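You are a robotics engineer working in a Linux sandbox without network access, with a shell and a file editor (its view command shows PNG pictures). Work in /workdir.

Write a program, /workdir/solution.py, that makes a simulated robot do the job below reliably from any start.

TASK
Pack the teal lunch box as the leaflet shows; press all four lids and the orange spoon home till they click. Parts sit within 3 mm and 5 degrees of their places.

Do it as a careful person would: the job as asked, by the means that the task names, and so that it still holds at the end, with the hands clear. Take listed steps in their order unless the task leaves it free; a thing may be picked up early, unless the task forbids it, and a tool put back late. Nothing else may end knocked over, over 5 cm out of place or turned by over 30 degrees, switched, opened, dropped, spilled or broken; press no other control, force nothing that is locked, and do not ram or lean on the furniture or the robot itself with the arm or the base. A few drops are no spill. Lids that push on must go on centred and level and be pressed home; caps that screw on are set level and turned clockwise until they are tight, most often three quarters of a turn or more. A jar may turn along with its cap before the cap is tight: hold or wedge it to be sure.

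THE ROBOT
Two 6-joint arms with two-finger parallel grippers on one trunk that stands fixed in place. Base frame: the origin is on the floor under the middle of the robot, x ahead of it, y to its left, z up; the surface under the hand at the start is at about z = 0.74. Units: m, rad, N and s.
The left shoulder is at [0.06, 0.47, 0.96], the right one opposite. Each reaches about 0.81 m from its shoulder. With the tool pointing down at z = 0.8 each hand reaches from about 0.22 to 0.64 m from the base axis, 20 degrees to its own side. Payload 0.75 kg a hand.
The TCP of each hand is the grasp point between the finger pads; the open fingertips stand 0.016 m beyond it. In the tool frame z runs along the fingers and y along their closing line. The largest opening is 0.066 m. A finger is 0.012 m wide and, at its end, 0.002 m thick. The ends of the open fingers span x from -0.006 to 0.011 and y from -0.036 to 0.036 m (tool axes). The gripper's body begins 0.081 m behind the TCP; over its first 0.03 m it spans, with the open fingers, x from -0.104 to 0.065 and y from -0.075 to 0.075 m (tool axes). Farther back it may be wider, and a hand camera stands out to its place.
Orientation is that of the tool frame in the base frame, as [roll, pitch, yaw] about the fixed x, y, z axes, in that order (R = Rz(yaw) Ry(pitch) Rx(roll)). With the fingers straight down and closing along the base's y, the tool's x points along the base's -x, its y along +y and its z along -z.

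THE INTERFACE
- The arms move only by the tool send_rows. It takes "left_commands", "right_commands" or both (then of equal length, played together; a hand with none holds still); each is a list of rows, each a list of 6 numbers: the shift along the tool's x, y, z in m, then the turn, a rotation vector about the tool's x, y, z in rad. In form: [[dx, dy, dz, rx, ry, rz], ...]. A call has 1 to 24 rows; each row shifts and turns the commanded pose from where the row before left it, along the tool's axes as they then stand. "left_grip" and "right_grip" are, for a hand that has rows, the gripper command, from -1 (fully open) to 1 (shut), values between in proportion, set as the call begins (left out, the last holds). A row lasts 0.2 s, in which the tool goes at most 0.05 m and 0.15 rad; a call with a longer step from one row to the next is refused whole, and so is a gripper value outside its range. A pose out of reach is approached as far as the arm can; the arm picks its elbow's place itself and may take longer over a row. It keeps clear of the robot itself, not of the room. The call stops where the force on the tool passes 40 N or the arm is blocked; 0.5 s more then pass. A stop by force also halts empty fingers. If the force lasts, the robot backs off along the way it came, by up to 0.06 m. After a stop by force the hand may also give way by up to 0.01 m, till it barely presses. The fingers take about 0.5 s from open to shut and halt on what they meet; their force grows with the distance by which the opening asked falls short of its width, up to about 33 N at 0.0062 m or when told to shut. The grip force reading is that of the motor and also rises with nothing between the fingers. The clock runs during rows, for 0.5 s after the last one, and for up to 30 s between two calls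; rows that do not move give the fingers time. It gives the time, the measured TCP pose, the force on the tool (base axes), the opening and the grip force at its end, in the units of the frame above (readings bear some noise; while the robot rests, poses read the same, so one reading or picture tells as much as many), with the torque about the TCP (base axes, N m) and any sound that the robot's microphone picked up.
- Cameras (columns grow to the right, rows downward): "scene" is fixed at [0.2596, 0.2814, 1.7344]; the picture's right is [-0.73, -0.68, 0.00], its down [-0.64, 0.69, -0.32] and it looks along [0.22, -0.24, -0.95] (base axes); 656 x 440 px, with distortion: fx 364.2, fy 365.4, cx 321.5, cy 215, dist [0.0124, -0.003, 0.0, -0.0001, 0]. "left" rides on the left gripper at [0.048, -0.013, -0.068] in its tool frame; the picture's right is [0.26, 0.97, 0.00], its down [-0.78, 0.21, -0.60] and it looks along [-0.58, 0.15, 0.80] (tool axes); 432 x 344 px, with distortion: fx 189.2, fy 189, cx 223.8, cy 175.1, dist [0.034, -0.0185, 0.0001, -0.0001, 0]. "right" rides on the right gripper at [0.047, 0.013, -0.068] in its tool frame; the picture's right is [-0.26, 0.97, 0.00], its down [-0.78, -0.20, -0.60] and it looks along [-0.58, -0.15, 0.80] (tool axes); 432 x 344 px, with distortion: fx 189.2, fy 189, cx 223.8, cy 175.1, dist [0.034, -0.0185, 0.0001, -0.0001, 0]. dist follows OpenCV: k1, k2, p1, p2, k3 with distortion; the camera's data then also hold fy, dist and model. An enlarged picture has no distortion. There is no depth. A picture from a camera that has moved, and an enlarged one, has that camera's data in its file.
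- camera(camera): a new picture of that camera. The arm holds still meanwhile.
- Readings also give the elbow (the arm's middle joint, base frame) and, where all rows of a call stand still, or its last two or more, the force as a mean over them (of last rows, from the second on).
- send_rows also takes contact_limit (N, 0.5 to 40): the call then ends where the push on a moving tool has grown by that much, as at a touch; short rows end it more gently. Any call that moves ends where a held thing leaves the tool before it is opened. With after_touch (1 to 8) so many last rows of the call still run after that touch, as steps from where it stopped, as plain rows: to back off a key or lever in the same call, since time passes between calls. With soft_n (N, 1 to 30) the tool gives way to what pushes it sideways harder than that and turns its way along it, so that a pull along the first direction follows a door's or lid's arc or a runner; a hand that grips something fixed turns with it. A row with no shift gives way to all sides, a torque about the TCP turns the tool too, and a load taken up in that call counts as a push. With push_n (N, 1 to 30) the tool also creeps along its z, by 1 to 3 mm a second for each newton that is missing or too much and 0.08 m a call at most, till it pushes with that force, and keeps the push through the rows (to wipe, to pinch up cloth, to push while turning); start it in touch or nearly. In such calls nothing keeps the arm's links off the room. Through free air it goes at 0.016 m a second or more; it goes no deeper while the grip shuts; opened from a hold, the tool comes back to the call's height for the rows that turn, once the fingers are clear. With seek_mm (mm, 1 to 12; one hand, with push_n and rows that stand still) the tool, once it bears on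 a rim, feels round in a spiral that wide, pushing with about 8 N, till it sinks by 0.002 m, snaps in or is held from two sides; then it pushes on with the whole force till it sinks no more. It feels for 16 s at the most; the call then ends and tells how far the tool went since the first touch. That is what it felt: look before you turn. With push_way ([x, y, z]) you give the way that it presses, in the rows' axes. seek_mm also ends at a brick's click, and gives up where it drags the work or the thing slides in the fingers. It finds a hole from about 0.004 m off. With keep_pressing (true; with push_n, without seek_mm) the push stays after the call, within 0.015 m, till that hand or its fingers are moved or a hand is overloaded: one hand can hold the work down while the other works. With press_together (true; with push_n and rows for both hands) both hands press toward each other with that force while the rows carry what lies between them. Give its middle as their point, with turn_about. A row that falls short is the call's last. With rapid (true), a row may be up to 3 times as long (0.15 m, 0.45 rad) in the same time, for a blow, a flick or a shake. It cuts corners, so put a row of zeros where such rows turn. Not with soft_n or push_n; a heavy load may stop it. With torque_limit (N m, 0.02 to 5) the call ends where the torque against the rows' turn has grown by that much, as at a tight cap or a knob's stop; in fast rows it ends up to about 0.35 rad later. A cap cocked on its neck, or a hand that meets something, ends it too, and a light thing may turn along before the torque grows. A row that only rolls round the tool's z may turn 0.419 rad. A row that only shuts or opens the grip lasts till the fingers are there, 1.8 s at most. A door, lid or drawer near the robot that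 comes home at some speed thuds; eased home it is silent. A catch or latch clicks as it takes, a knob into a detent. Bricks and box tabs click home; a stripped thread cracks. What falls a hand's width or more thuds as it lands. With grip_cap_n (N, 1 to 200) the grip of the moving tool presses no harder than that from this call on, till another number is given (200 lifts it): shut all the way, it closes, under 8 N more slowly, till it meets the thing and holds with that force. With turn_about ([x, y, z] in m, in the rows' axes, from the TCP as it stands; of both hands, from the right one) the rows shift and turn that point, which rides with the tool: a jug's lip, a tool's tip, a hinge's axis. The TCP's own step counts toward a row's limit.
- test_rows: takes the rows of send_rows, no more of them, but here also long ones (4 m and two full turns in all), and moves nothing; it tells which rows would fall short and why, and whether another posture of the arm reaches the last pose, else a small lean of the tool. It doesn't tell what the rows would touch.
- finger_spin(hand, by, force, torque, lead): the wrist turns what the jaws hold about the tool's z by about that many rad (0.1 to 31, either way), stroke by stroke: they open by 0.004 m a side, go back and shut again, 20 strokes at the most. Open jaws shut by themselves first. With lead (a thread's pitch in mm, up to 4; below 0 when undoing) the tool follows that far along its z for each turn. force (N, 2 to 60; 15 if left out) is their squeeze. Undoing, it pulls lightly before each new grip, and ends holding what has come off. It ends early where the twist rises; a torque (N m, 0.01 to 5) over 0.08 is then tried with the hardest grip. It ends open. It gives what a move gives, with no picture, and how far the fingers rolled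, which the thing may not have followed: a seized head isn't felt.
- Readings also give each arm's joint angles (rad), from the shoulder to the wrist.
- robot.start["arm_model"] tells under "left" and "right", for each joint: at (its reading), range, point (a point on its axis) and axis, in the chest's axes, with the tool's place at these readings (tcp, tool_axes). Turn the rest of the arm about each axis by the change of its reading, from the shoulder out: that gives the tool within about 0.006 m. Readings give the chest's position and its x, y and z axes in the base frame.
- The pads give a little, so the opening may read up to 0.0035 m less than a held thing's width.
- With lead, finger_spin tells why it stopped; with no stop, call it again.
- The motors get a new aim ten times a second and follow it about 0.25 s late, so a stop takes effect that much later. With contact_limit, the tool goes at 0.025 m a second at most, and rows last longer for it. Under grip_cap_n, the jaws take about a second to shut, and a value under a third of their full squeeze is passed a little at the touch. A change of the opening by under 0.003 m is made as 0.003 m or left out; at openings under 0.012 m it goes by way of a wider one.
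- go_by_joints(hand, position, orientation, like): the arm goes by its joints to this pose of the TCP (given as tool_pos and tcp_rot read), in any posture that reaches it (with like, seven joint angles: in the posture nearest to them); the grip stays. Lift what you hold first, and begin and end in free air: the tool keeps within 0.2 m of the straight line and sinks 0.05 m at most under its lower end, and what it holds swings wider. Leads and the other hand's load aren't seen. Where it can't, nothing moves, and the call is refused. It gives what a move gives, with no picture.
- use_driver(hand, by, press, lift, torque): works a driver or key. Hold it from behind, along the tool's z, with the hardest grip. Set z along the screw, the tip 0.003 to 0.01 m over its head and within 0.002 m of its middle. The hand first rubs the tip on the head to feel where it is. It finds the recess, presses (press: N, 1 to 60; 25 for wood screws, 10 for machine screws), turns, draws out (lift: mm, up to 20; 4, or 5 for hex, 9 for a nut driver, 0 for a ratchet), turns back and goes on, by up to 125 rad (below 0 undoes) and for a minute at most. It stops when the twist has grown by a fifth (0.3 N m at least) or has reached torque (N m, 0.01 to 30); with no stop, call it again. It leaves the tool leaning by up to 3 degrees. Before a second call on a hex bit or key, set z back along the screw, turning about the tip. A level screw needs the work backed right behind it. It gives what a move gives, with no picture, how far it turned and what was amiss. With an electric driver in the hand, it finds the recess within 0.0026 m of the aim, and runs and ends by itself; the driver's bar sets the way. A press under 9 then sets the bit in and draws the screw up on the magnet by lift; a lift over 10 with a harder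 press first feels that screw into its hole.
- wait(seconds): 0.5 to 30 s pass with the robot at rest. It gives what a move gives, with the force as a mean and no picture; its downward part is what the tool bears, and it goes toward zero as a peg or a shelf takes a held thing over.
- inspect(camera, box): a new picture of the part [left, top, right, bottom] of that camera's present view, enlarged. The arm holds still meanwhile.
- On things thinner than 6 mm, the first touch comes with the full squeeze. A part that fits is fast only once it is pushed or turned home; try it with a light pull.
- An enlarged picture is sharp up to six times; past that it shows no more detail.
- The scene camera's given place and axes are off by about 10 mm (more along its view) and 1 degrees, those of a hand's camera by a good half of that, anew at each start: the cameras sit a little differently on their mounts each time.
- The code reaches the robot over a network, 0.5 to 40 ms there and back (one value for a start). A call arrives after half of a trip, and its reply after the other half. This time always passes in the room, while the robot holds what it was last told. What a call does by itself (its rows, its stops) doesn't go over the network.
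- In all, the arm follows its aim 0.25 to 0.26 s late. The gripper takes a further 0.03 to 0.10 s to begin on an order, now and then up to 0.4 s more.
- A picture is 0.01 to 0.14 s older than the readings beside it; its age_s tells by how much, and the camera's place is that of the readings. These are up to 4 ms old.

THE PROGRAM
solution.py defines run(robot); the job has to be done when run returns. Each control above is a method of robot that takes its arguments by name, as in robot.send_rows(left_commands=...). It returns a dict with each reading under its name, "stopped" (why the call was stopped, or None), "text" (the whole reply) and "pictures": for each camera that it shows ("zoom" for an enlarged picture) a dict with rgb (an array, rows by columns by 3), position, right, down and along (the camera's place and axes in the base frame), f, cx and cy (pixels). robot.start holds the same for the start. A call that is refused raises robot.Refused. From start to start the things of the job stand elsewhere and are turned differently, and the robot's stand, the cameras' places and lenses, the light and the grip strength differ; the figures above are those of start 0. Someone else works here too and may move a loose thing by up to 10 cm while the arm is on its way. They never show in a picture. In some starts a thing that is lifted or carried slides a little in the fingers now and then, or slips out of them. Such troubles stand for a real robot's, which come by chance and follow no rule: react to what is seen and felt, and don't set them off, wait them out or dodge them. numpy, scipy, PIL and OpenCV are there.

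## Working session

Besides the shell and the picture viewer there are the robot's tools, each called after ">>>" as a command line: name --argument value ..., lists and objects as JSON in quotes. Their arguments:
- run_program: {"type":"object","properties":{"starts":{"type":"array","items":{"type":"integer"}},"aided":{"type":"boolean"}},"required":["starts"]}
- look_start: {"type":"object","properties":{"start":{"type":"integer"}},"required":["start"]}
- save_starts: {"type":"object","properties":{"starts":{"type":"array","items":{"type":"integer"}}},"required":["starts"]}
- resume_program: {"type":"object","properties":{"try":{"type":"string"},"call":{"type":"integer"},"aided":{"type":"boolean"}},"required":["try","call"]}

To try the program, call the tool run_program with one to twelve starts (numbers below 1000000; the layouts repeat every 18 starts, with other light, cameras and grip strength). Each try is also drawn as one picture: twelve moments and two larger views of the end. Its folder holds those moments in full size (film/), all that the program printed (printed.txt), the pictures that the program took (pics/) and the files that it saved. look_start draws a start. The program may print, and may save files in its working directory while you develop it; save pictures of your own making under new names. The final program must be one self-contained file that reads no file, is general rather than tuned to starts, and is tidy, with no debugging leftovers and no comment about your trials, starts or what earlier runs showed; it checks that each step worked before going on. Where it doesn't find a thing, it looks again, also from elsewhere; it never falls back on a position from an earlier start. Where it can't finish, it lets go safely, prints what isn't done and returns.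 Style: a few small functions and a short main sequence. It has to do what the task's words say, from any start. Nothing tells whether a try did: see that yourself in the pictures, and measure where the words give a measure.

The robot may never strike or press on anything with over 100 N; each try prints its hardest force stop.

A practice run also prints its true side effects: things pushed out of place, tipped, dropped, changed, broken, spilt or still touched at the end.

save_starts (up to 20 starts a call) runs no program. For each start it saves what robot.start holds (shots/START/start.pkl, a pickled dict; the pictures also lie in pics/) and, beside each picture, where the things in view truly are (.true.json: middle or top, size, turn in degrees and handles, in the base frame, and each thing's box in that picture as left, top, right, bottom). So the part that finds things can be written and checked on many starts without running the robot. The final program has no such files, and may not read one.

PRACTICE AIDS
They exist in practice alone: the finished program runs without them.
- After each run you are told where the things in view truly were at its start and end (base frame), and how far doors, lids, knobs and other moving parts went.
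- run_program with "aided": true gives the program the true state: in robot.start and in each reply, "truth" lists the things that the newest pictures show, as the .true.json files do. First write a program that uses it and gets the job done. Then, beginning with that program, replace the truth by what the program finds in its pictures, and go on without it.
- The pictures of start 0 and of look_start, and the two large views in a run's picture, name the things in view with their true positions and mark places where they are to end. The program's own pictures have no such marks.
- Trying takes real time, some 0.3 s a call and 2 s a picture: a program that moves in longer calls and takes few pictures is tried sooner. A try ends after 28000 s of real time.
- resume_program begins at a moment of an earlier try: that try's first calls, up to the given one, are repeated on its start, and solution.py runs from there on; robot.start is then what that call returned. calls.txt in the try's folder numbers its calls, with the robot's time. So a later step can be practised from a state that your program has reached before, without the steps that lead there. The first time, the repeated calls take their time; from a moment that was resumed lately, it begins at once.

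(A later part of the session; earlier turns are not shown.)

```bash
cd /workdir; cat src/50_bench.py src/60_plan.py
```

```text
# ---------------------------------------------------------------- the map

PACKED, STANDING = spread(1, 1, 0, 0, 0, 0.5), spread(2.5, 2.5, 0, 0, 0, 1)
ASTRAY, ROUGH = spread(4, 4, 0, 0, 0, 3), spread(8, 8, 0, 0, 0, 5)
FIXED = np.zeros(6)
HELD, RELEASED = spread(1.5, 0.7, 1.5, 1, 2, 1), spread(2, 2, 2, 2, 2, 3)


class Relief:
    """How high the bodies, each widened by margin, stand around a spot."""

    CELL, SIZE = 0.5 * MM, 1500

    def __init__(self, bodies, middle, margin):
        self.corner, self.heights = middle[:2] - self.CELL * self.SIZE / 2, np.full((self.SIZE, self.SIZE), TABLE, np.float32)
        slices = []
        for points in (apply(body.pose, piece.points) for body in bodies for piece in body.pieces if piece.planes is not None):
            slices += [points[points[:, 2] > level - 0.6 * MM] for level in np.unique(points[:, 2].round(3))]
        for points in sorted(slices, key=lambda points: points[:, 2].min()):
            hull = cv2.convexHull(self.cells(points))
            cv2.fillConvexPoly(self.heights, hull, float(points[:, 2].min()))
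            cv2.polylines(self.heights, [hull], True, float(points[:, 2].min()), max(1, round(2 * margin / self.CELL)))

    def cells(self, points):
        return np.round((points[..., :2] - self.corner) / self.CELL).astype(np.int32)

    def at(self, points):
        cells = self.cells(points).clip(0, self.SIZE - 1)
        return self.heights[cells[..., 1], cells[..., 0]]

    def depth(self, poses, points):
        """For each pose, how far it would have to rise for all its points to be free."""
        world = apply_each(poses, points)
        return (self.at(world) - world[..., 2]).max(-1)


class Bench:
    """The two hands, and the map of the things that they have found."""

    def __init__(self, robot):
        self.robot = Link(robot)
        self.hands = self.left, self.right = Hand(self.robot, "left"), Hand(self.robot, "right")
        self.overhead = Overhead(self.robot)
        self.kit, self.trays = [], []
        self.box, self.lid = self.add("teal lunch box", box_shape(), ends=2), self.add("lunch box lid", box_lid_shape(), ends=2)
        self.box.local = flat(0.45, 0.03, TABLE)  # where the search for it begins

    def add(self, *details, **more):
        self.kit.append(Body(*details, **more))
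        return self.kit[-1]

    def other(self, hand):
        return self.left if hand is self.right else self.right

    def things(self):
        return [thing for thing in self.kit if all(frame.found for frame in thing.chain())]

    def family(self, thing):
        """A thing and all that it carries."""
        return [other for other in self.kit if thing in other.chain()]

    def standing(self, but=None):
        """The things that no hand holds, without one of them and what it carries."""
        return [thing for thing in self.things() if not {but, self.left.tool, self.right.tool} & set(thing.chain())]

    def scene(self):
        return self.things() + [part for hand in self.hands for part in hand.parts + [hand.forearm]]

    def align(self, eye, pictures, marks):
        """Shifts a tool's pose to where its picture of the marks, and the others' pictures of its load, roughly fit."""
        own = pictures[eye]
        sights = [(own, trace(own, marks, self.scene()), -1)]
        sights += [(other, trace(other, [eye.load], self.scene()), 1) for other in pictures.values() if eye.load and other is not own]
        depths = [own.project(apply(line.body.pose, line.points))[1] for _, lines, _ in sights for line in lines]
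        if depths:
            depth, (shift, tilt) = np.median(np.concatenate(depths)), 2.4 * eye.spread()[[0, 3]]
            across, step = np.hypot(shift, tilt * depth), 3 * depth / own.f
            shifts = grid((across, across, shift), (step, step, 0.02 * depth)) @ eye.camera.pose[:3, :3].T
            eye.tool.local = pose(best_shifts(sights, shifts, 3, across / 2.4)[0][0]) @ eye.tool.local

    def nudged(self, thing, picture, place):
        """A place for a standing thing, shifted by up to a finger's width to where the thing roughly fits a picture."""
        before, thing.local = thing.local, place
        lines = trace(picture, self.family(thing), self.scene())
        if lines:
            step = max(1.5 * picture.project(thing.pose[:3, 3])[1] / picture.f, 0.8 * MM)
            shift = best_shifts([(picture, lines, 1)], grid((12 * MM, 12 * MM, 0), step), 2.5, 7 * MM)[0][0]
            place = place @ inv(thing.pose) @ pose(shift) @ thing.pose
        thing.local = before
        return place

    def adjust(self, pictures, focus=None, loose=(), fixed=()):
        """Fits the map and the cameras to pictures, given by eye. The loose things come with the doubt in their poses."""
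        things, eyes = self.things(), sorted((eye for eye in pictures if eye not in fixed), key=lambda eye: eye.load is not None)
        marks = [thing for thing in self.standing() if not focus or focus.chain()[-1] in thing.chain()]
        loose = {**{eye.load: HELD for eye in eyes if eye.load}, **({focus: ASTRAY} if focus else {}), **dict(loose)}
        guess = Guess({**{thing: PACKED if thing.parent else STANDING for thing in things}, **loose,
                       **{thing: FIXED for thing in things if thing in fixed}, **{eye.tool: eye.spread() for eye in eyes}})
        bodies, results = things + [finger for eye in eyes if eye.load for finger in eye.fingers], []
        for twist in (0, 1.3, -1.3):
            guess.undo()
            for eye in eyes:
                eye.tool.local = moved(eye.tool.local, twist * eye.spread() * np.r_[0, 0, 0, eye.tool.pose[:3, 2]])
                self.align(eye, pictures, marks)
                if focus and focus not in fixed and eye is eyes[0] and twist >= 0:
                    focus.local = self.nudged(focus, pictures[eye], focus.local)
            matches = fit(pictures.values(), bodies, self.scene(), guess, ((24, 3), (10, 2), (5, 1), (2, 0)))
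            whole = total(matches, {*marks, *loose})
            results.append((total(matches, things).merit - 1.5 * surprise(guess.offsets()), whole, matches, guess.present()))
            if whole.share > 0.8:
                break
        _, whole, matches, poses = max(results, key=lambda result: result[0])
        if whole.all_hits < 12 or whole.share < 0.38:
            guess.undo()
            return {thing: Match() for thing in things}
        guess.restore(poses)
        for thing, before in zip(things, guess.poses):
            match = total(matches, self.family(thing))
            if match.share < (0.25 if thing in loose else 0.6 + 3 / (match.count + 1)):
                thing.local = before
        for eye in eyes:
            eye.trust(np.clip(2.4 - 3.3 * whole.share, 0, 0.6))
        return matches

    def vacant(self, thing, spots):
        """Those of the spots where nothing else stands, nor a twin close by, at the height of what is there."""
        others = self.standing(but=thing)
        spots = np.c_[spots[:, :2], Relief(others, spots.mean(0), 5 * MM).at(spots)]
        for twin in [other for other in others if other.name == thing.name]:
            spots = spots[norm(spots - twin.pose[:3, 3], axis=1) > 25 * MM]
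        return spots[spots[:, 2] < TABLE + 6 * MM]

    def candidates(self, thing, picture, middle, reach):
        """The few poses, upright and within reach of middle, in which a thing's outline lies best on a picture."""
        step = max(2.5 * MM, 2.2 * picture.project(middle)[1] / picture.f)
        spots = self.vacant(thing, middle[:2] + grid((reach, reach), step))
        spots, family = spots[picture.contains(picture.project(spots)[0])], self.family(thing)
        trials, chosen, before = [], [], thing.local
        for yaw in np.arange(0, thing.period / thing.ends, 1.5 * step / thing.radius) if len(spots) else ():
            thing.local = flat(*middle, yaw)
            lines = trace(picture, [body for body in family if body is thing or body.radius > 0.1], family, spacing=3, crop=False)
            shifts, scores = best_shifts([(picture, lines, 1)], spots - middle, 2.5)
            trials += [(score, flat(*(middle + shift), yaw)) for shift, score in zip(shifts[:60], scores)]
        for score, thing.local in sorted(trials, key=lambda trial: -trial[0])[:600]:
            if score > 0.2 and len(chosen) < 12 and all(norm((thing.local - other)[:3, 3]) > 12 * MM for _, other in chosen):
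                chosen.append((score + 0.15 * tint(picture, thing), thing.local))
        thing.local, chosen = before, sorted(chosen, key=lambda trial: -trial[0])[:4]
        return [place @ at(yaw=180 * end) for _, place in chosen for end in range(thing.ends)]

    def choose(self, thing, pictures, places, doubt=ROUGH, least=0.55, lead=0):
        """Puts a thing into the map at that one of the places where it fits pictures best; the first has a lead.

        Gives the number of that place, from 1, or 0 if the thing has less than the least share of hits there.
        """
        results, family, before = [], self.family(thing), (thing.local, thing.found)
        thing.found = True
        for number, thing.local in enumerate(places, 1):
            guess = Guess({thing: doubt, **{eye.tool: eye.spread() for eye in pictures}})
            match = total(fit(pictures.values(), family, self.scene(), guess), family)
            colour = np.mean([tint(picture, thing) for picture in pictures.values()])
            results.append((match.merit + 6 * colour + lead * (number == 1), match.share + 0.1 * colour, number, guess.present()))
            guess.undo()
        _, share, number, poses = max(results, key=lambda result: result[0], default=(0, 0, 0, ()))
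        if share < least:
            thing.local, thing.found = before
            return 0
        guess.restore(poses)
        return number

    def has_slid(self, hand, pictures):
        """Tells whether a load has slid or swung between the fingers, and if so follows it in the map."""
        thing, before, axes, trials = hand.load, hand.load.local, hand.tool.pose[:3, :3], []
        shifts = grid((21 * MM, 0, 21 * MM), 1.5 * MM) @ axes.T
        for swing in range(-24, 25, 6):
            thing.local = about(TIP, about_y(swing * DEG)) @ before
            sights = [(picture, trace(picture, [thing], self.scene()), 1) for picture in pictures.values()]
            best, scores = best_shifts(sights, shifts, 2.5, 20 * MM)
            trials.append((scores[0] - abs(swing) / 400, pose(best[0] @ axes) @ thing.local))
        thing.local, trials = before, sorted(trials, key=lambda trial: -trial[0])
        return self.choose(thing, pictures, [before] + [place for _, place in trials[:3]], HELD, 0.4, lead=22) > 1


# ---------------------------------------------------------------- choosing grips, and a stand for the box

UNFIT = 40  # a plan that costs this much can't be carried out


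class Grips:
    """Ways to hold a thing: tool poses in its frame, by spot and lean and then by roll. Each spot is x, y, z, yaw and a cost.

    A thing ends square to the pads, whatever the roll with which it was taken.
    """

    def __init__(self, width, spots, leans=(0, -10, 12, 24, 35), rolls=((0, 0),)):
        tools, costs = [], []
        for (x, y, z, yaw, cost), lean, (roll, extra) in product(spots, leans, rolls):
            rotation = about_z(yaw * DEG) @ about_x(roll * DEG) @ about_y(np.pi - lean * DEG)
            tools.append(pose(np.array([x, y, z + 4.8 * np.sin(abs(lean) * DEG)]) * MM - rotation @ TIP, rotation))
            costs.append(cost + extra + (lean / 28) ** 2 + 0.5 * (lean < 0))
        self.tools, self.costs = np.reshape(tools, (-1, len(rolls), 4, 4)), np.reshape(costs, (-1, len(rolls)))
        self.held = self.tools[:, :1]
        self.width, self.wide, self.loose = width * MM, min(max(width + 11, 20) * MM, WIDE_OPEN), max(width + 3, 13) * MM


def around(tools, thing, place):
    """Those tool poses on a thing at this place, for each of its symmetries."""
    return place @ thing.symmetries @ tools[..., None, :, :]


@dataclass(eq=False)
class Job:
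    """One part to pack. Its seat is a pose on its host; the gates are poses on the way in, from the seat."""
    thing: Body
    hand: Hand
    host: Body
    seat: np.ndarray
    grips: Grips
    gates: tuple
    play: float = 1.2 * MM  # how closely the first gate has to be met
    slack: float = 4.5 * MM  # how far beside its seat it may seem to be
    drop: float = 1 * MM  # from how high above its seat it may be let go
    cant: float = 0  # how far it is rolled when it is let go, so that the fingers clear a wall; it then rights itself
    sway: float = 0  # how far it is swayed on its way to the last gate but one, to find its slots
    squeeze: float = 200
    stroke: float = 0  # how far it has to be pressed till it clicks
    held_home: bool = False  # whether it is pressed home before it is let go
    soft: bool = False  # whether nothing guides it to its seat
    covers: bool = False  # whether it hides its seat from the cameras
    origin: tuple = None  # what it was taken from, and its pose on that
    clicks: int = 0  # how many clicks had been heard when it was last brought to its seat
    done: bool = False

    @property
    def place(self):
        """Where the thing is to be let go or, once it has been, to lie."""
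        roll = self.cant * (self.thing.parent is not self.host)
        return self.host.pose @ self.seat @ pose((0, -roll * self.thing.middle[2], 0)) @ about(self.thing.middle, about_x(roll))

    def misfit(self):
        """How far the thing is from its place: sideways, upward and in its tilt."""
        thing, relative = self.thing, inv(self.place) @ self.thing.pose
        x, y, z = (self.host.pose[:3, :3].T @ self.place[:3, :3]) @ (apply(relative, thing.middle) - thing.middle)
        twist = abs(wrap(yaw_of(relative), thing.period)) * thing.radius * (thing.period > np.pi / 2)
        return np.hypot(np.hypot(x, y), 0.5 * twist), z, np.arccos(min(relative[2, 2], 1))

    def clicked(self):
        return self.stroke > 0 and self.hand.robot.clicks > self.clicks

    def seated(self):
        aside, height, tilt = self.misfit()
        return aside < self.slack and height < self.stroke + 3.5 * MM and tilt < 6 * DEG


def crowding(bodies, tools, hull, drop):
    """What it costs that the gripper comes close to bodies, and how far above these tool poses it has to stay."""
    middle = tools[..., :3, 3].reshape(-1, 3).mean(0)
    rise, near = (Relief(bodies, middle, margin).depth(tools, hull).clip(0) for margin in (0.7 * MM, 3.5 * MM))
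    return 2 * (rise / drop) ** 2 + UNFIT * (rise > drop) + np.minimum((near - rise) / (8 * MM), 2), rise


def pick_costs(bench, job):
    tools, packed = around(job.grips.tools, job.thing, job.thing.pose), bench.box in job.thing.chain()
    hull = job.hand.hull(job.grips.loose if packed else job.grips.wide)
    cost, rise = crowding(bench.standing(but=job.thing), tools, hull, job.drop if packed and not job.soft else 1.5 * MM)
    return cost + job.hand.strain(tools) + job.grips.costs[..., None], rise


def place_costs(bench, job, tools, leeway=0):
    return crowding(bench.standing(but=job.thing), tools, job.hand.hull(job.grips.loose - leeway), job.drop + leeway)


def choose_grip(bench, job):
    """The grip that serves best both to take a thing and to put it in, and how it then holds the thing."""
    grips, (taking, rises) = job.grips, pick_costs(bench, job)
    tools = around(grips.held, job.thing, job.place)
    totals = taking + (place_costs(bench, job, tools)[0] + job.hand.strain(tools)).min(2, keepdims=True)
    best = grip, roll, symmetry = np.unravel_index(totals.argmin(), totals.shape)
    if totals[best] >= UNFIT:
        job.thing.found = False
        raise Trouble("no grip reaches both the thing and its place")
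    job.thing.local = job.thing.local @ job.thing.symmetries[symmetry]
    return raised(grips.tools[grip, roll], rises[best]), raised(grips.held[grip, 0], rises[best])


def choose_seat(bench, job):
    """Which way round a held thing goes in best, and how far above its seat the fingers have to let go."""
    tools = around(inv(job.thing.local), job.thing, job.place)
    cost, rise = place_costs(bench, job, tools, (1 if job.soft else 3) * MM)
    cost = cost + np.minimum(job.hand.strain(tools), 3 * job.hand.strain(pose((-8 * MM, 0, 0)) @ tools))
    best = (cost - 0.3 * tools[:, :3, 0] @ job.hand.tool.pose[:3, 0]).argmin()
    if cost[best] >= UNFIT:
        raise BadHold("its place can't be reached as it is held")
    return job.thing.symmetries[best], rise[best]


def rehearse(bench, jobs):
    """Packs the box in thought. Gives for each job its tool poses in the box's frame, and their costs apart from the reach."""
    before, options = [(job.thing.local, job.thing.parent) for job in jobs], []
    for job in jobs:
        tools = around(job.grips.held, job.thing, job.place)
        costs = pick_costs(bench, job)[0].min((1, 2), keepdims=True) + place_costs(bench, job, tools)[0]
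        options.append((inv(bench.box.pose) @ tools[costs < UNFIT], costs[costs < UNFIT]))
        job.thing.local, job.thing.parent = job.seat, job.host
    for job, (local, parent) in zip(jobs, before):
        job.thing.local, job.thing.parent = local, parent
    return options


def free_stands(bench):
    """The poses to which the box can be slid in a straight way, its present one first."""
    box, relief = bench.box, Relief(bench.standing(but=bench.box), bench.box.pose[:3, 3], 7 * MM)
    steps = grid((0.22, 0.09, 90 * DEG), (0.012, 0.008, 6 * DEG))
    steps, rim = steps[steps[:, 0] < 0.03], Piece(block((-113, 113), (-78, 78), (2, 3))).edges(20 * MM)
    for share in (1, 0.8, 0.6, 0.4, 0.2):
        stands = np.tile(box.pose, (len(steps), 1, 1))
        stands[:, :2, 3] += share * steps[:, :2]
        stands[:, :3, :3] = Rotation.from_euler("z", share * steps[:, 2:]).as_matrix() @ box.pose[:3, :3]
        steps = steps[relief.depth(stands, rim * (0.93 + 0.07 * share, 0.93 + 0.07 * share, 1)) < 0]
    return np.array([moved(box.pose, np.array([x, y, 0, 0, 0, yaw])) for x, y, yaw in [(0, 0, 0), *steps]])


def choose_stand(bench, jobs):
    """A better stand for the box, with the hand and the grip to slide it there; None if it stands well enough."""
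    box, stands = bench.box, free_stands(bench)
    totals, urgent = np.zeros(len(stands)), list(takewhile(lambda job: job.hand is jobs[0].hand, jobs))
    for job, (tools, costs) in zip(jobs, rehearse(bench, jobs)):
        best = np.min([np.full(len(stands), UNFIT)] + [cost + job.hand.strain(stands @ tool) for tool, cost in zip(tools, costs)], 0)
        totals += best + 2 * UNFIT * (best == UNFIT) if job is jobs[0] else np.minimum(best, 20) * (1 if job in urgent else 0.35)
    grips, slides = HANDLE_GRIPS if bench.lid.parent is box else WALL_GRIPS, []
    tools, others = grips.tools[:, 0], [thing for thing in bench.standing() if thing is not box]
    costs = grips.costs[:, 0] + crowding(others, box.pose @ tools, bench.left.hull(grips.wide), 2 * MM)[0]
    for hand in bench.hands:
        ways = costs + hand.strain(box.pose @ tools) + hand.strain(stands[:, None] @ tools)
        effort = 2.5 + 0.5 * len(bench.family(box)) + ways.min(1) + np.abs([yaw_of(stand @ inv(box.pose)) for stand in stands])
        best = (totals + effort + 9 * UNFIT * (effort >= UNFIT)).argmin()
        if effort[best] < UNFIT:
            slides.append((totals[best] + effort[best], (hand, tools[ways[best].argmin()], grips, stands[best])))
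    return min([(totals[0], None)] + slides, key=lambda entry: entry[0])[1]


WALL_GRIPS = Grips(3, [(x, y, 48, yaw, 0) for x in (-75, -35, 35, 75) for y in (-77.5, 77.5) for yaw in (0, 180)]
                   + [(x, y, 48, yaw, 0) for x in (-112.5, 112.5) for y in (-40, 48) for yaw in (90, 270)])
HANDLE_GRIPS = Grips(16, [(0, 0, 64, yaw, 0) for yaw in (0, 180)])
SADDLE = Grips(24, [(0, 0, 32, 0, 0)])
```

```bash
cd /workdir; cat src/70_work.py
```

```text
# ---------------------------------------------------------------- moving and looking

VIEWS = ((0.55, 65, 0), (0.42, 72, 25), (0.42, 55, -25), (0.45, 85, 0))  # distance, elevation and bearing


def above(bench, hand, tool, margin, gap):
    """That tool pose over the given one in which hand and load stay gap above all that is within margin of them."""
    depth = Relief(bench.standing(), tool[:3, 3], margin).depth(tool, hand.hull())
    return raised(tool, max(depth + gap, 0))


def travel(bench, hand, goal):
    """Goes to goal over the top of all things."""
    tops = [apply(thing.pose, thing.points)[:, 2].max() for thing in bench.standing() if thing.radius < 0.3]
    ceiling, hull = max(tops + [TABLE + 0.06]) + 0.032, hand.hull()
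    start, end = (raised(tool, max(ceiling - apply(tool, hull)[:, 2].min(), 0)) for tool in (hand.tool.pose, goal))
    hand.go(start, end, goal, speed=FAST)


def snap(eyes, *things):
    """Pictures by these eyes; one that is far from the things takes a close-up of them."""
    points = np.vstack([apply(thing.pose, thing.points) for thing in things])
    return {eye: eye.picture(points if norm(points.mean(0) - eye.tool.pose[:3, 3]) > 0.2 else None) for eye in eyes}


def watch(bench, hand):
    """Takes an empty hand aside, to where its camera has the box in view."""
    goal = hand.view(bench.box.pose[:3, 3] + (0, 0, 0.12), 0.39, 29)
    if not hand.load and norm(offset(hand.tool.pose, goal)[:3]) > 0.04:
        travel(bench, hand, goal)
        if bench.box.found:
            bench.adjust(snap([hand], bench.box), bench.box)


def viewpoints(bench, middle, overhead):
    """Gives one eye after another that has middle in view: the overhead one on demand, then the nearer empty hand from several sides."""
    for hand in bench.hands:
        watch(bench, hand)
    if overhead:
        yield bench.overhead
    hand = min(bench.hands, key=lambda hand: norm(hand.shoulder - middle) + (hand.load is not None))
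    hand.grip(WIDE_OPEN)
    for view in VIEWS:
        travel(bench, hand, hand.view(middle, *view))
        yield hand


def identify(bench, thing, pictures, middle, reach, likely, least):
    """Looks for a thing in one picture: first in the likely places, then anywhere within reach of middle."""
    picture, = pictures.values()
    likely = [place for place in likely if len(bench.vacant(thing, place[None, :3, 3]))]
    if not bench.choose(thing, pictures, likely, STANDING, 0.4):
        bench.choose(thing, pictures, bench.candidates(thing, picture, middle, reach), least=least)
    if thing.found and thing.radius > 0.1:
        bench.adjust(pictures, loose={thing: STANDING if likely else ROUGH})


def seek(bench, things, middle, reach, holders=()):
    """Looks for things around middle from one viewpoint after another. Holders gives likely places, by a thing's name.

    Those that show clearly claim their places first.
    """
    size = min(thing.radius for thing in things)
    for eye in viewpoints(bench, middle, overhead=size > 0.13):
        pictures = {eye: eye.picture(middle + grid((1, 1, 0), 1) * (reach + size / 2))}
        for thing, match in bench.adjust(pictures).items():
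            thing.found &= not (thing in things and match.count > 20 and match.share < 0.4)
        for least, thing in product((0.75, 0.55), things):
            if not thing.found:
                identify(bench, thing, pictures, middle, reach, dict(holders).get(thing.name, ()), least)
        if all(thing.found for thing in things):
            return True
    return False


def find_again(bench, thing):
    """Looks for a thing that is not where the map has it: nearby first, then farther around."""
    thing.attach(None)
    thing.found, middle, yaw = False, thing.pose[:3, 3] * (1, 1, 0) + (0, 0, TABLE), yaw_of(thing.pose)
    if not any(seek(bench, [thing], middle, reach) for reach in (0.13, 0.3)):
        raise Trouble(f"the {thing.name} is not to be found")
    if (thing.ends > 1 or thing in bench.trays) and np.cos(yaw_of(thing.pose) - yaw) < 0:
        thing.local = thing.local @ at(yaw=180)
    if thing not in [bench.box] + bench.trays:
        inside = (np.abs(inv(bench.box.pose) @ thing.pose)[:2, 3] < (0.11, 0.075)).all()
        thing.attach(bench.box if inside else min(bench.trays, key=lambda tray: norm((tray.pose - thing.pose)[:3, 3])))


def take_stock(bench):
    """Looks from above whether all things are where the map has them, and finds those that aren't."""
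    for hand in bench.hands:
        watch(bench, hand)
    for base in [bench.box] + bench.trays:
        pictures = snap([bench.overhead], base)
        matches = bench.adjust(pictures, base) if base.found else {}
        if total(matches, bench.family(base)).share < 0.35:
            find_again(bench, base)
            pictures = snap([bench.overhead], base)
            matches = bench.adjust(pictures, base)
        for thing in bench.family(base)[1:]:
            if thing in matches and matches[thing].count > 25 and matches[thing].share < 0.25 and base in bench.trays:
                place = bench.nudged(thing, pictures[bench.overhead], thing.local)
                thing.found = bench.choose(thing, pictures, [place], STANDING, 0.4) > 0
    for thing in bench.kit:
        if not thing.found:
            find_again(bench, thing)


def require(bench, matches, thing, least):
    """Counts a thing as lost unless it and what it carries have shown in the pictures."""
    if max(matches[thing].share, total(matches, bench.family(thing)).share) < least:
        thing.found = False
        raise Trouble(f"the {thing.name} is not where it was")


# ---------------------------------------------------------------- handling things

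FIRM = 36  # N, the hardest push for a part that clicks


def take(bench, hand, thing, grip, grips, squeeze=200):
    """Grips a thing, after two looks from close by."""
    watch(bench, bench.other(hand))
    hand.grip(WIDE_OPEN)
    travel(bench, hand, above(bench, hand, thing.pose @ grip, 25 * MM, 25 * MM))
    for first in (True, False):
        pictures = snap([hand], thing)
        require(bench, bench.adjust(pictures, thing), thing, 0.4)
        if thing.ends > 1 and bench.choose(thing, pictures, [thing.local, thing.local @ at(yaw=180)], PACKED, lead=10) > 1:
            raise Trouble(f"the {thing.name} lies the other way round")
        gate = above(bench, hand, raised(thing.pose @ grip, 10 * MM), 7 * MM, 6 * MM)
        if first or hand.miss(gate, TIP) > 2 * MM:
            hand.approach(raised(gate, 12 * MM), gate, thing.pose @ grip, TIP, 2 * MM)
    hand.grip(grips.loose if bench.box in thing.chain()[1:] else grips.wide)
    if not hand.lower(TIP, thing.pose @ grip) or hand.miss(thing.pose @ grip, TIP) > 4 * MM:
        raise Trouble(f"the fingers did not get down to the {thing.name}")
    hand.grip(0, squeeze)
    if not hand.holds(grips.width):
        thing.found = False
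        raise Trouble(f"the fingers did not close on the {thing.name} as they should")


def let_go(bench, hand, grips):
    """Opens the fingers a little, and draws them up along their pads till they are clear."""
    held = hand.width
    for more in (4 * MM, 7 * MM):
        if hand.width < held + 2.5 * MM:
            hand.grip(max(grips.loose, held + more))
    hand.load, across = None, hand.tool.pose[:3, 1]
    hand.shift(pose(14 * MM * ((0, 0, 1) - across[2] * across)) @ hand.tool.pose, TIP)
    hand.go(above(bench, hand, hand.tool.pose, 10 * MM, 20 * MM))


def stand_box(bench, jobs):
    """Slides the box by its wall to where both hands reach their places in it, unless it stands there."""
    box, slide = bench.box, choose_stand(bench, jobs)
    if slide:
        hand, grip, grips, stand = slide
        try:
            take(bench, hand, box, grip, grips)
            box.attach(hand.tool)
            hand.go(stand @ inv(box.local))
        finally:
            box.local, box.parent = flat(*box.pose[:2, 3], TABLE, yaw_of(box.pose)), None
            hand.relax()
            let_go(bench, hand, grips)
        find_again(bench, box)


def fetch(bench, job):
    """Takes a thing and lifts it clear."""
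    hand, thing = job.hand, job.thing
    grip, hold = choose_grip(bench, job)
    take(bench, hand, thing, grip, job.grips, job.squeeze)
    job.done = False
    if bench.box not in thing.chain():
        job.origin = thing.parent, thing.local
    miss = apply(inv(hand.tool.pose) @ thing.pose @ grip, TIP) - TIP
    square, tray = thing.pose @ hold @ pose(-miss * (1, 0, 1)), thing.parent
    thing.local, thing.parent, hand.load = pose(miss * (1, 0, 1)) @ inv(hold), hand.tool, thing
    if abs(grip[2, 1] - hold[2, 1]) > 0.05 and tray in bench.trays:
        hand.go(square, speed=SLOW)  # what is taken askew jams in its holder; at full stretch the tray comes along a little
        tray.local = pose((apply(hand.tool.pose, TIP) - apply(square, TIP)) * (1, 1, 0)) @ tray.local
    hand.go(raised(hand.tool.pose, 25 * MM), speed=SLOW)


def check_load(bench, job):
    """Sees how the held thing lies in the fingers and to its host. A host that it covers is taken as it was last seen."""
    hand, thing, base = job.hand, job.thing, job.host.chain()[-1]
    if not hand.holds(job.grips.width):
        raise Trouble(f"the {thing.name} has slipped out")
    pictures = snap([*bench.hands] + [bench.overhead] * job.covers, base, thing)
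    fixed = [base, bench.other(hand), bench.overhead] * job.covers
    matches = bench.adjust(pictures, base, fixed=fixed)
    if matches[thing].share < 0.7 and bench.has_slid(hand, pictures):
        bench.adjust(pictures, base, fixed=fixed)
        raise Trouble(f"the {thing.name} has slid in the fingers")
    if not job.covers or job.misfit()[1] > 18 * MM:
        require(bench, matches, base, 0.25)


def aim(bench, job, tool, step, onward, play):
    """Brings the held thing to a step from its seat, and looks whether it is there."""
    hand = job.hand
    for _ in range(3):
        spot = apply(job.thing.local, job.thing.middle)
        hand.approach(above(bench, hand, raised(tool(step), 12 * MM), 4 * MM, 8 * MM), tool(step), tool(onward), spot, play)
        check_load(bench, job)
        if hand.miss(tool(step), spot) < 1.4 * play:
            break


def insert(bench, job):
    """Brings the held thing to its first gate, and lowers it through the others. Tells whether it has got to its seat."""
    hand, thing, (way_round, rise) = job.hand, job.thing, choose_seat(bench, job)
    far_end = at(yaw=180 * (job.sway > 0 and job.place[:3, 0] @ (job.place[:3, 3] - hand.shoulder) < 0))
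    gate, *gates = [far_end @ step @ far_end for step in job.gates]  # the far end first, so that no joint has to turn back

    def tool(step):
        return job.place @ step @ way_round @ inv(thing.local)

    def upright(height):
        return inv(job.place) @ raised(job.place, height)

    clear = upright((above(bench, hand, tool(gate), 6 * MM, 6 * MM) - tool(gate))[2, 3]) @ gate
    gate, end = upright(gate[2, 3]) if job.cant else gate, upright(rise + (1.5 if job.soft else -1.5) * MM)
    onward = gates[1] if gates else raised(end, 4 * MM)
    aim(bench, job, tool, clear, clear if job.soft else onward, 2.5 * MM)
    for _ in range(3 if job.soft else 1):
        aim(bench, job, tool, gate, onward, job.play)
        spot, way = apply(thing.local, thing.middle), [tool(step) for step in gates + [end]]
        if job.sway:
            hand.lower(spot, *way[:-3])
            hand.wriggle(spot, way[-3], job.sway * job.place[:3, 1])
        free = hand.lower(spot, *way[-2 * (job.sway > 0):])
        check_load(bench, job)
        aside, height, tilt = job.misfit()
        if aside < 1.4 * MM or not free:
            break
    most = (job.drop if job.soft and free else rise) + job.stroke + 4.5 * MM
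    return aside < job.slack and height < most and (tilt < 1.1 * DEG or not job.covers)


def deliver(bench, job):
    """Puts the held thing on its seat, and lets go."""
    hand, thing, job.clicks = job.hand, job.thing, bench.robot.clicks
    watch(bench, bench.other(hand))
    if job.covers:
        require(bench, bench.adjust(snap([bench.other(hand), bench.overhead], job.host), job.host), job.host, 0.4)
    hover = job.place @ job.gates[0] @ choose_seat(bench, job)[0] @ inv(thing.local)
    travel(bench, hand, above(bench, hand, hover, 25 * MM, 32 * MM))
    check_load(bench, job)
    if not insert(bench, job) and not job.clicked():
        raise Trouble(f"the {thing.name} did not go down on to its seat")
    if job.held_home:
        hand.press(FIRM, apply(thing.local, thing.middle))
        if not job.clicked():
            raise Trouble(f"the {thing.name} did not click")
    elif not job.soft:
        hand.relax()
    thing.attach(job.host)
    x, y, _ = apply(thing.local, thing.middle) + (0, job.cant * thing.middle[2], 0)
    thing.local = flat(x, y, job.seat[2, 3] + job.stroke * (not job.clicked()), yaw_of(thing.local))
    let_go(bench, hand, job.grips)


def check_seat(bench, job):
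    """Looks where a thing has come to lie."""
    thing, base = job.thing, job.host.chain()[-1]
    job.hand.grip(WIDE_OPEN)
    matches = bench.adjust(snap(bench.hands, base), base, {thing: RELEASED})
    if job.clicked():
        thing.local, job.done = job.seat @ at(yaw=yaw_of(inv(job.seat) @ thing.local) / DEG * (thing.period < np.pi)), True
        return
    require(bench, matches, thing, 0.3)
    if not job.seated():
        raise Trouble(f"the {thing.name} does not sit right")
    if not job.stroke:
        thing.local, job.done = flat(*apply(thing.local, thing.middle)[:2], job.seat[2, 3], yaw_of(thing.local)), True


def tamp(bench, job):
    """Presses a thing home with the shut fingertips."""
    hand, thing = job.hand, job.thing
    top = apply(thing.pose, (*apply(job.grips.tools[0, 0], TIP)[:2], thing.points[:, 2].max()))
    goal = pose(top - apply(hand.tool.pose, TIP)) @ hand.tool.pose
    hand.grip(0)
    hand.approach(raised(goal, 22 * MM), raised(goal, 10 * MM), goal, TIP, 1.5 * MM)
    hand.lower(TIP, goal)
    hand.press(FIRM, TIP)
    hand.go(above(bench, hand, hand.tool.pose, 10 * MM, 20 * MM))


def drag(bench, job):
    """Sets the half-open fingertips astride a roll that lies a little beside its place, and draws it there."""
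    hand, thing = job.hand, job.thing
    roll = job.place[:3, :3] @ about_x(job.cant) @ job.place[:3, :3].T
    tools = about(apply(thing.pose, thing.middle), roll) @ around(SADDLE.held[:, 0], thing, thing.pose)
    costs = SADDLE.costs + hand.strain(tools) - 0.3 * tools[..., :3, 0] @ hand.tool.pose[:3, 0]
    saddle = tools[np.unravel_index(costs.argmin(), costs.shape)]
    hand.grip(SADDLE.width)
    hand.go(above(bench, hand, hand.tool.pose, 10 * MM, 20 * MM), raised(saddle, 45 * MM))
    hand.approach(raised(saddle, 22 * MM), raised(saddle, 10 * MM), saddle, TIP, 1.2 * MM)
    hand.lower(TIP, raised(saddle, -3 * MM))
    drift = (apply(hand.tool.pose, TIP) - apply(saddle, TIP)) @ thing.pose[:3, 1] * thing.pose[:3, 1]
    hand.draw(TIP, ((job.place - thing.pose)[:3, 3] - drift) * (1, 1, 0), 2)
    thing.local = flat(*job.seat[:3, 3], yaw_of(thing.local))
    hand.shift(raised(hand.tool.pose, 14 * MM), TIP)
    hand.go(above(bench, hand, hand.tool.pose, 10 * MM, 20 * MM))


def put_back(bench, job):
    """Sets the held thing down where it came from."""
    host, seat = job.origin
    deliver(bench, replace(job, host=host, seat=seat, gates=(at(z=22),), slack=4.5 * MM, cant=0, sway=0, stroke=0, held_home=False, covers=False))


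def recover(bench, job):
    """After a mishap: frees the hand from what it touches, and finds what has been lost."""
    hand, thing = job.hand, job.thing
    if hand.load and not hand.holds(job.grips.width):
        thing.attach(None)
        hand.load, thing.found = None, False
    if hand.load:
        tilt = min(job.misfit()[2], 8 * DEG) * (job.sway > 0)  # what is wedged askew comes free when its low end is raised
        level = raised(about(thing.pose[:3, 3], job.place[:3, :3] @ thing.pose[:3, :3].T if tilt else np.eye(3)), tilt * thing.radius)
        hand.go(level @ hand.tool.pose, speed=SLOW)
        hand.go(above(bench, hand, raised(hand.tool.pose, 10 * MM), 6 * MM, 10 * MM))
    else:
        hand.grip(max(hand.width + 3 * MM, job.grips.loose))
        hand.go(above(bench, hand, raised(hand.tool.pose, 30 * MM), 10 * MM, 20 * MM))
    lost = not all(other.found for other in bench.kit)
    if hand.load and (lost or job.covers):
        host, seat = job.origin
        travel(bench, hand, raised(pose((host.pose @ seat - thing.pose)[:3, 3]) @ hand.tool.pose, 0.07))
    if lost:
        take_stock(bench)


def attempt(bench, job, rest, anew):
    """Tries once to get a part on to its seat. If it is still held, it is first set down and taken anew on demand."""
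    if job.hand.load and anew:
        put_back(bench, job)
    if not job.hand.load:
        stand_box(bench, [job] + rest)
        fetch(bench, job)
    deliver(bench, job)
    check_seat(bench, job)
    for _ in range(2):
        if not job.done:
            tamp(bench, job)
            check_seat(bench, job)


def pack(bench, job, rest):
    """Gets one part on to its seat, in as many attempts as it takes. The rest are the jobs still to come."""
    anew = False
    for number in range(1, 11):
        try:
            attempt(bench, job, rest, anew)
        except Trouble as trouble:
            print(f"{job.thing.name}: {trouble}")
            anew = isinstance(trouble, BadHold) or number % 4 == 0
            recover(bench, job)
        if job.done or job.soft and job.thing.parent is job.host and job.misfit()[0] < 8 * MM:
            return
    raise Trouble(f"the {job.thing.name} could not be packed")


def review(bench, packed, rest):
    """Looks over all that is in the box, and packs again what has left its seat."""
    for hand in bench.hands:
        watch(bench, hand)
    bench.adjust(snap([bench.overhead, *bench.hands], bench.box), bench.box, {job.thing: STANDING for job in packed if job.soft})
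    for job in packed:
        if job.soft and job.misfit()[0] > 2.8 * MM:
            print(f"The {job.thing.name} lies a little beside its place.")
```

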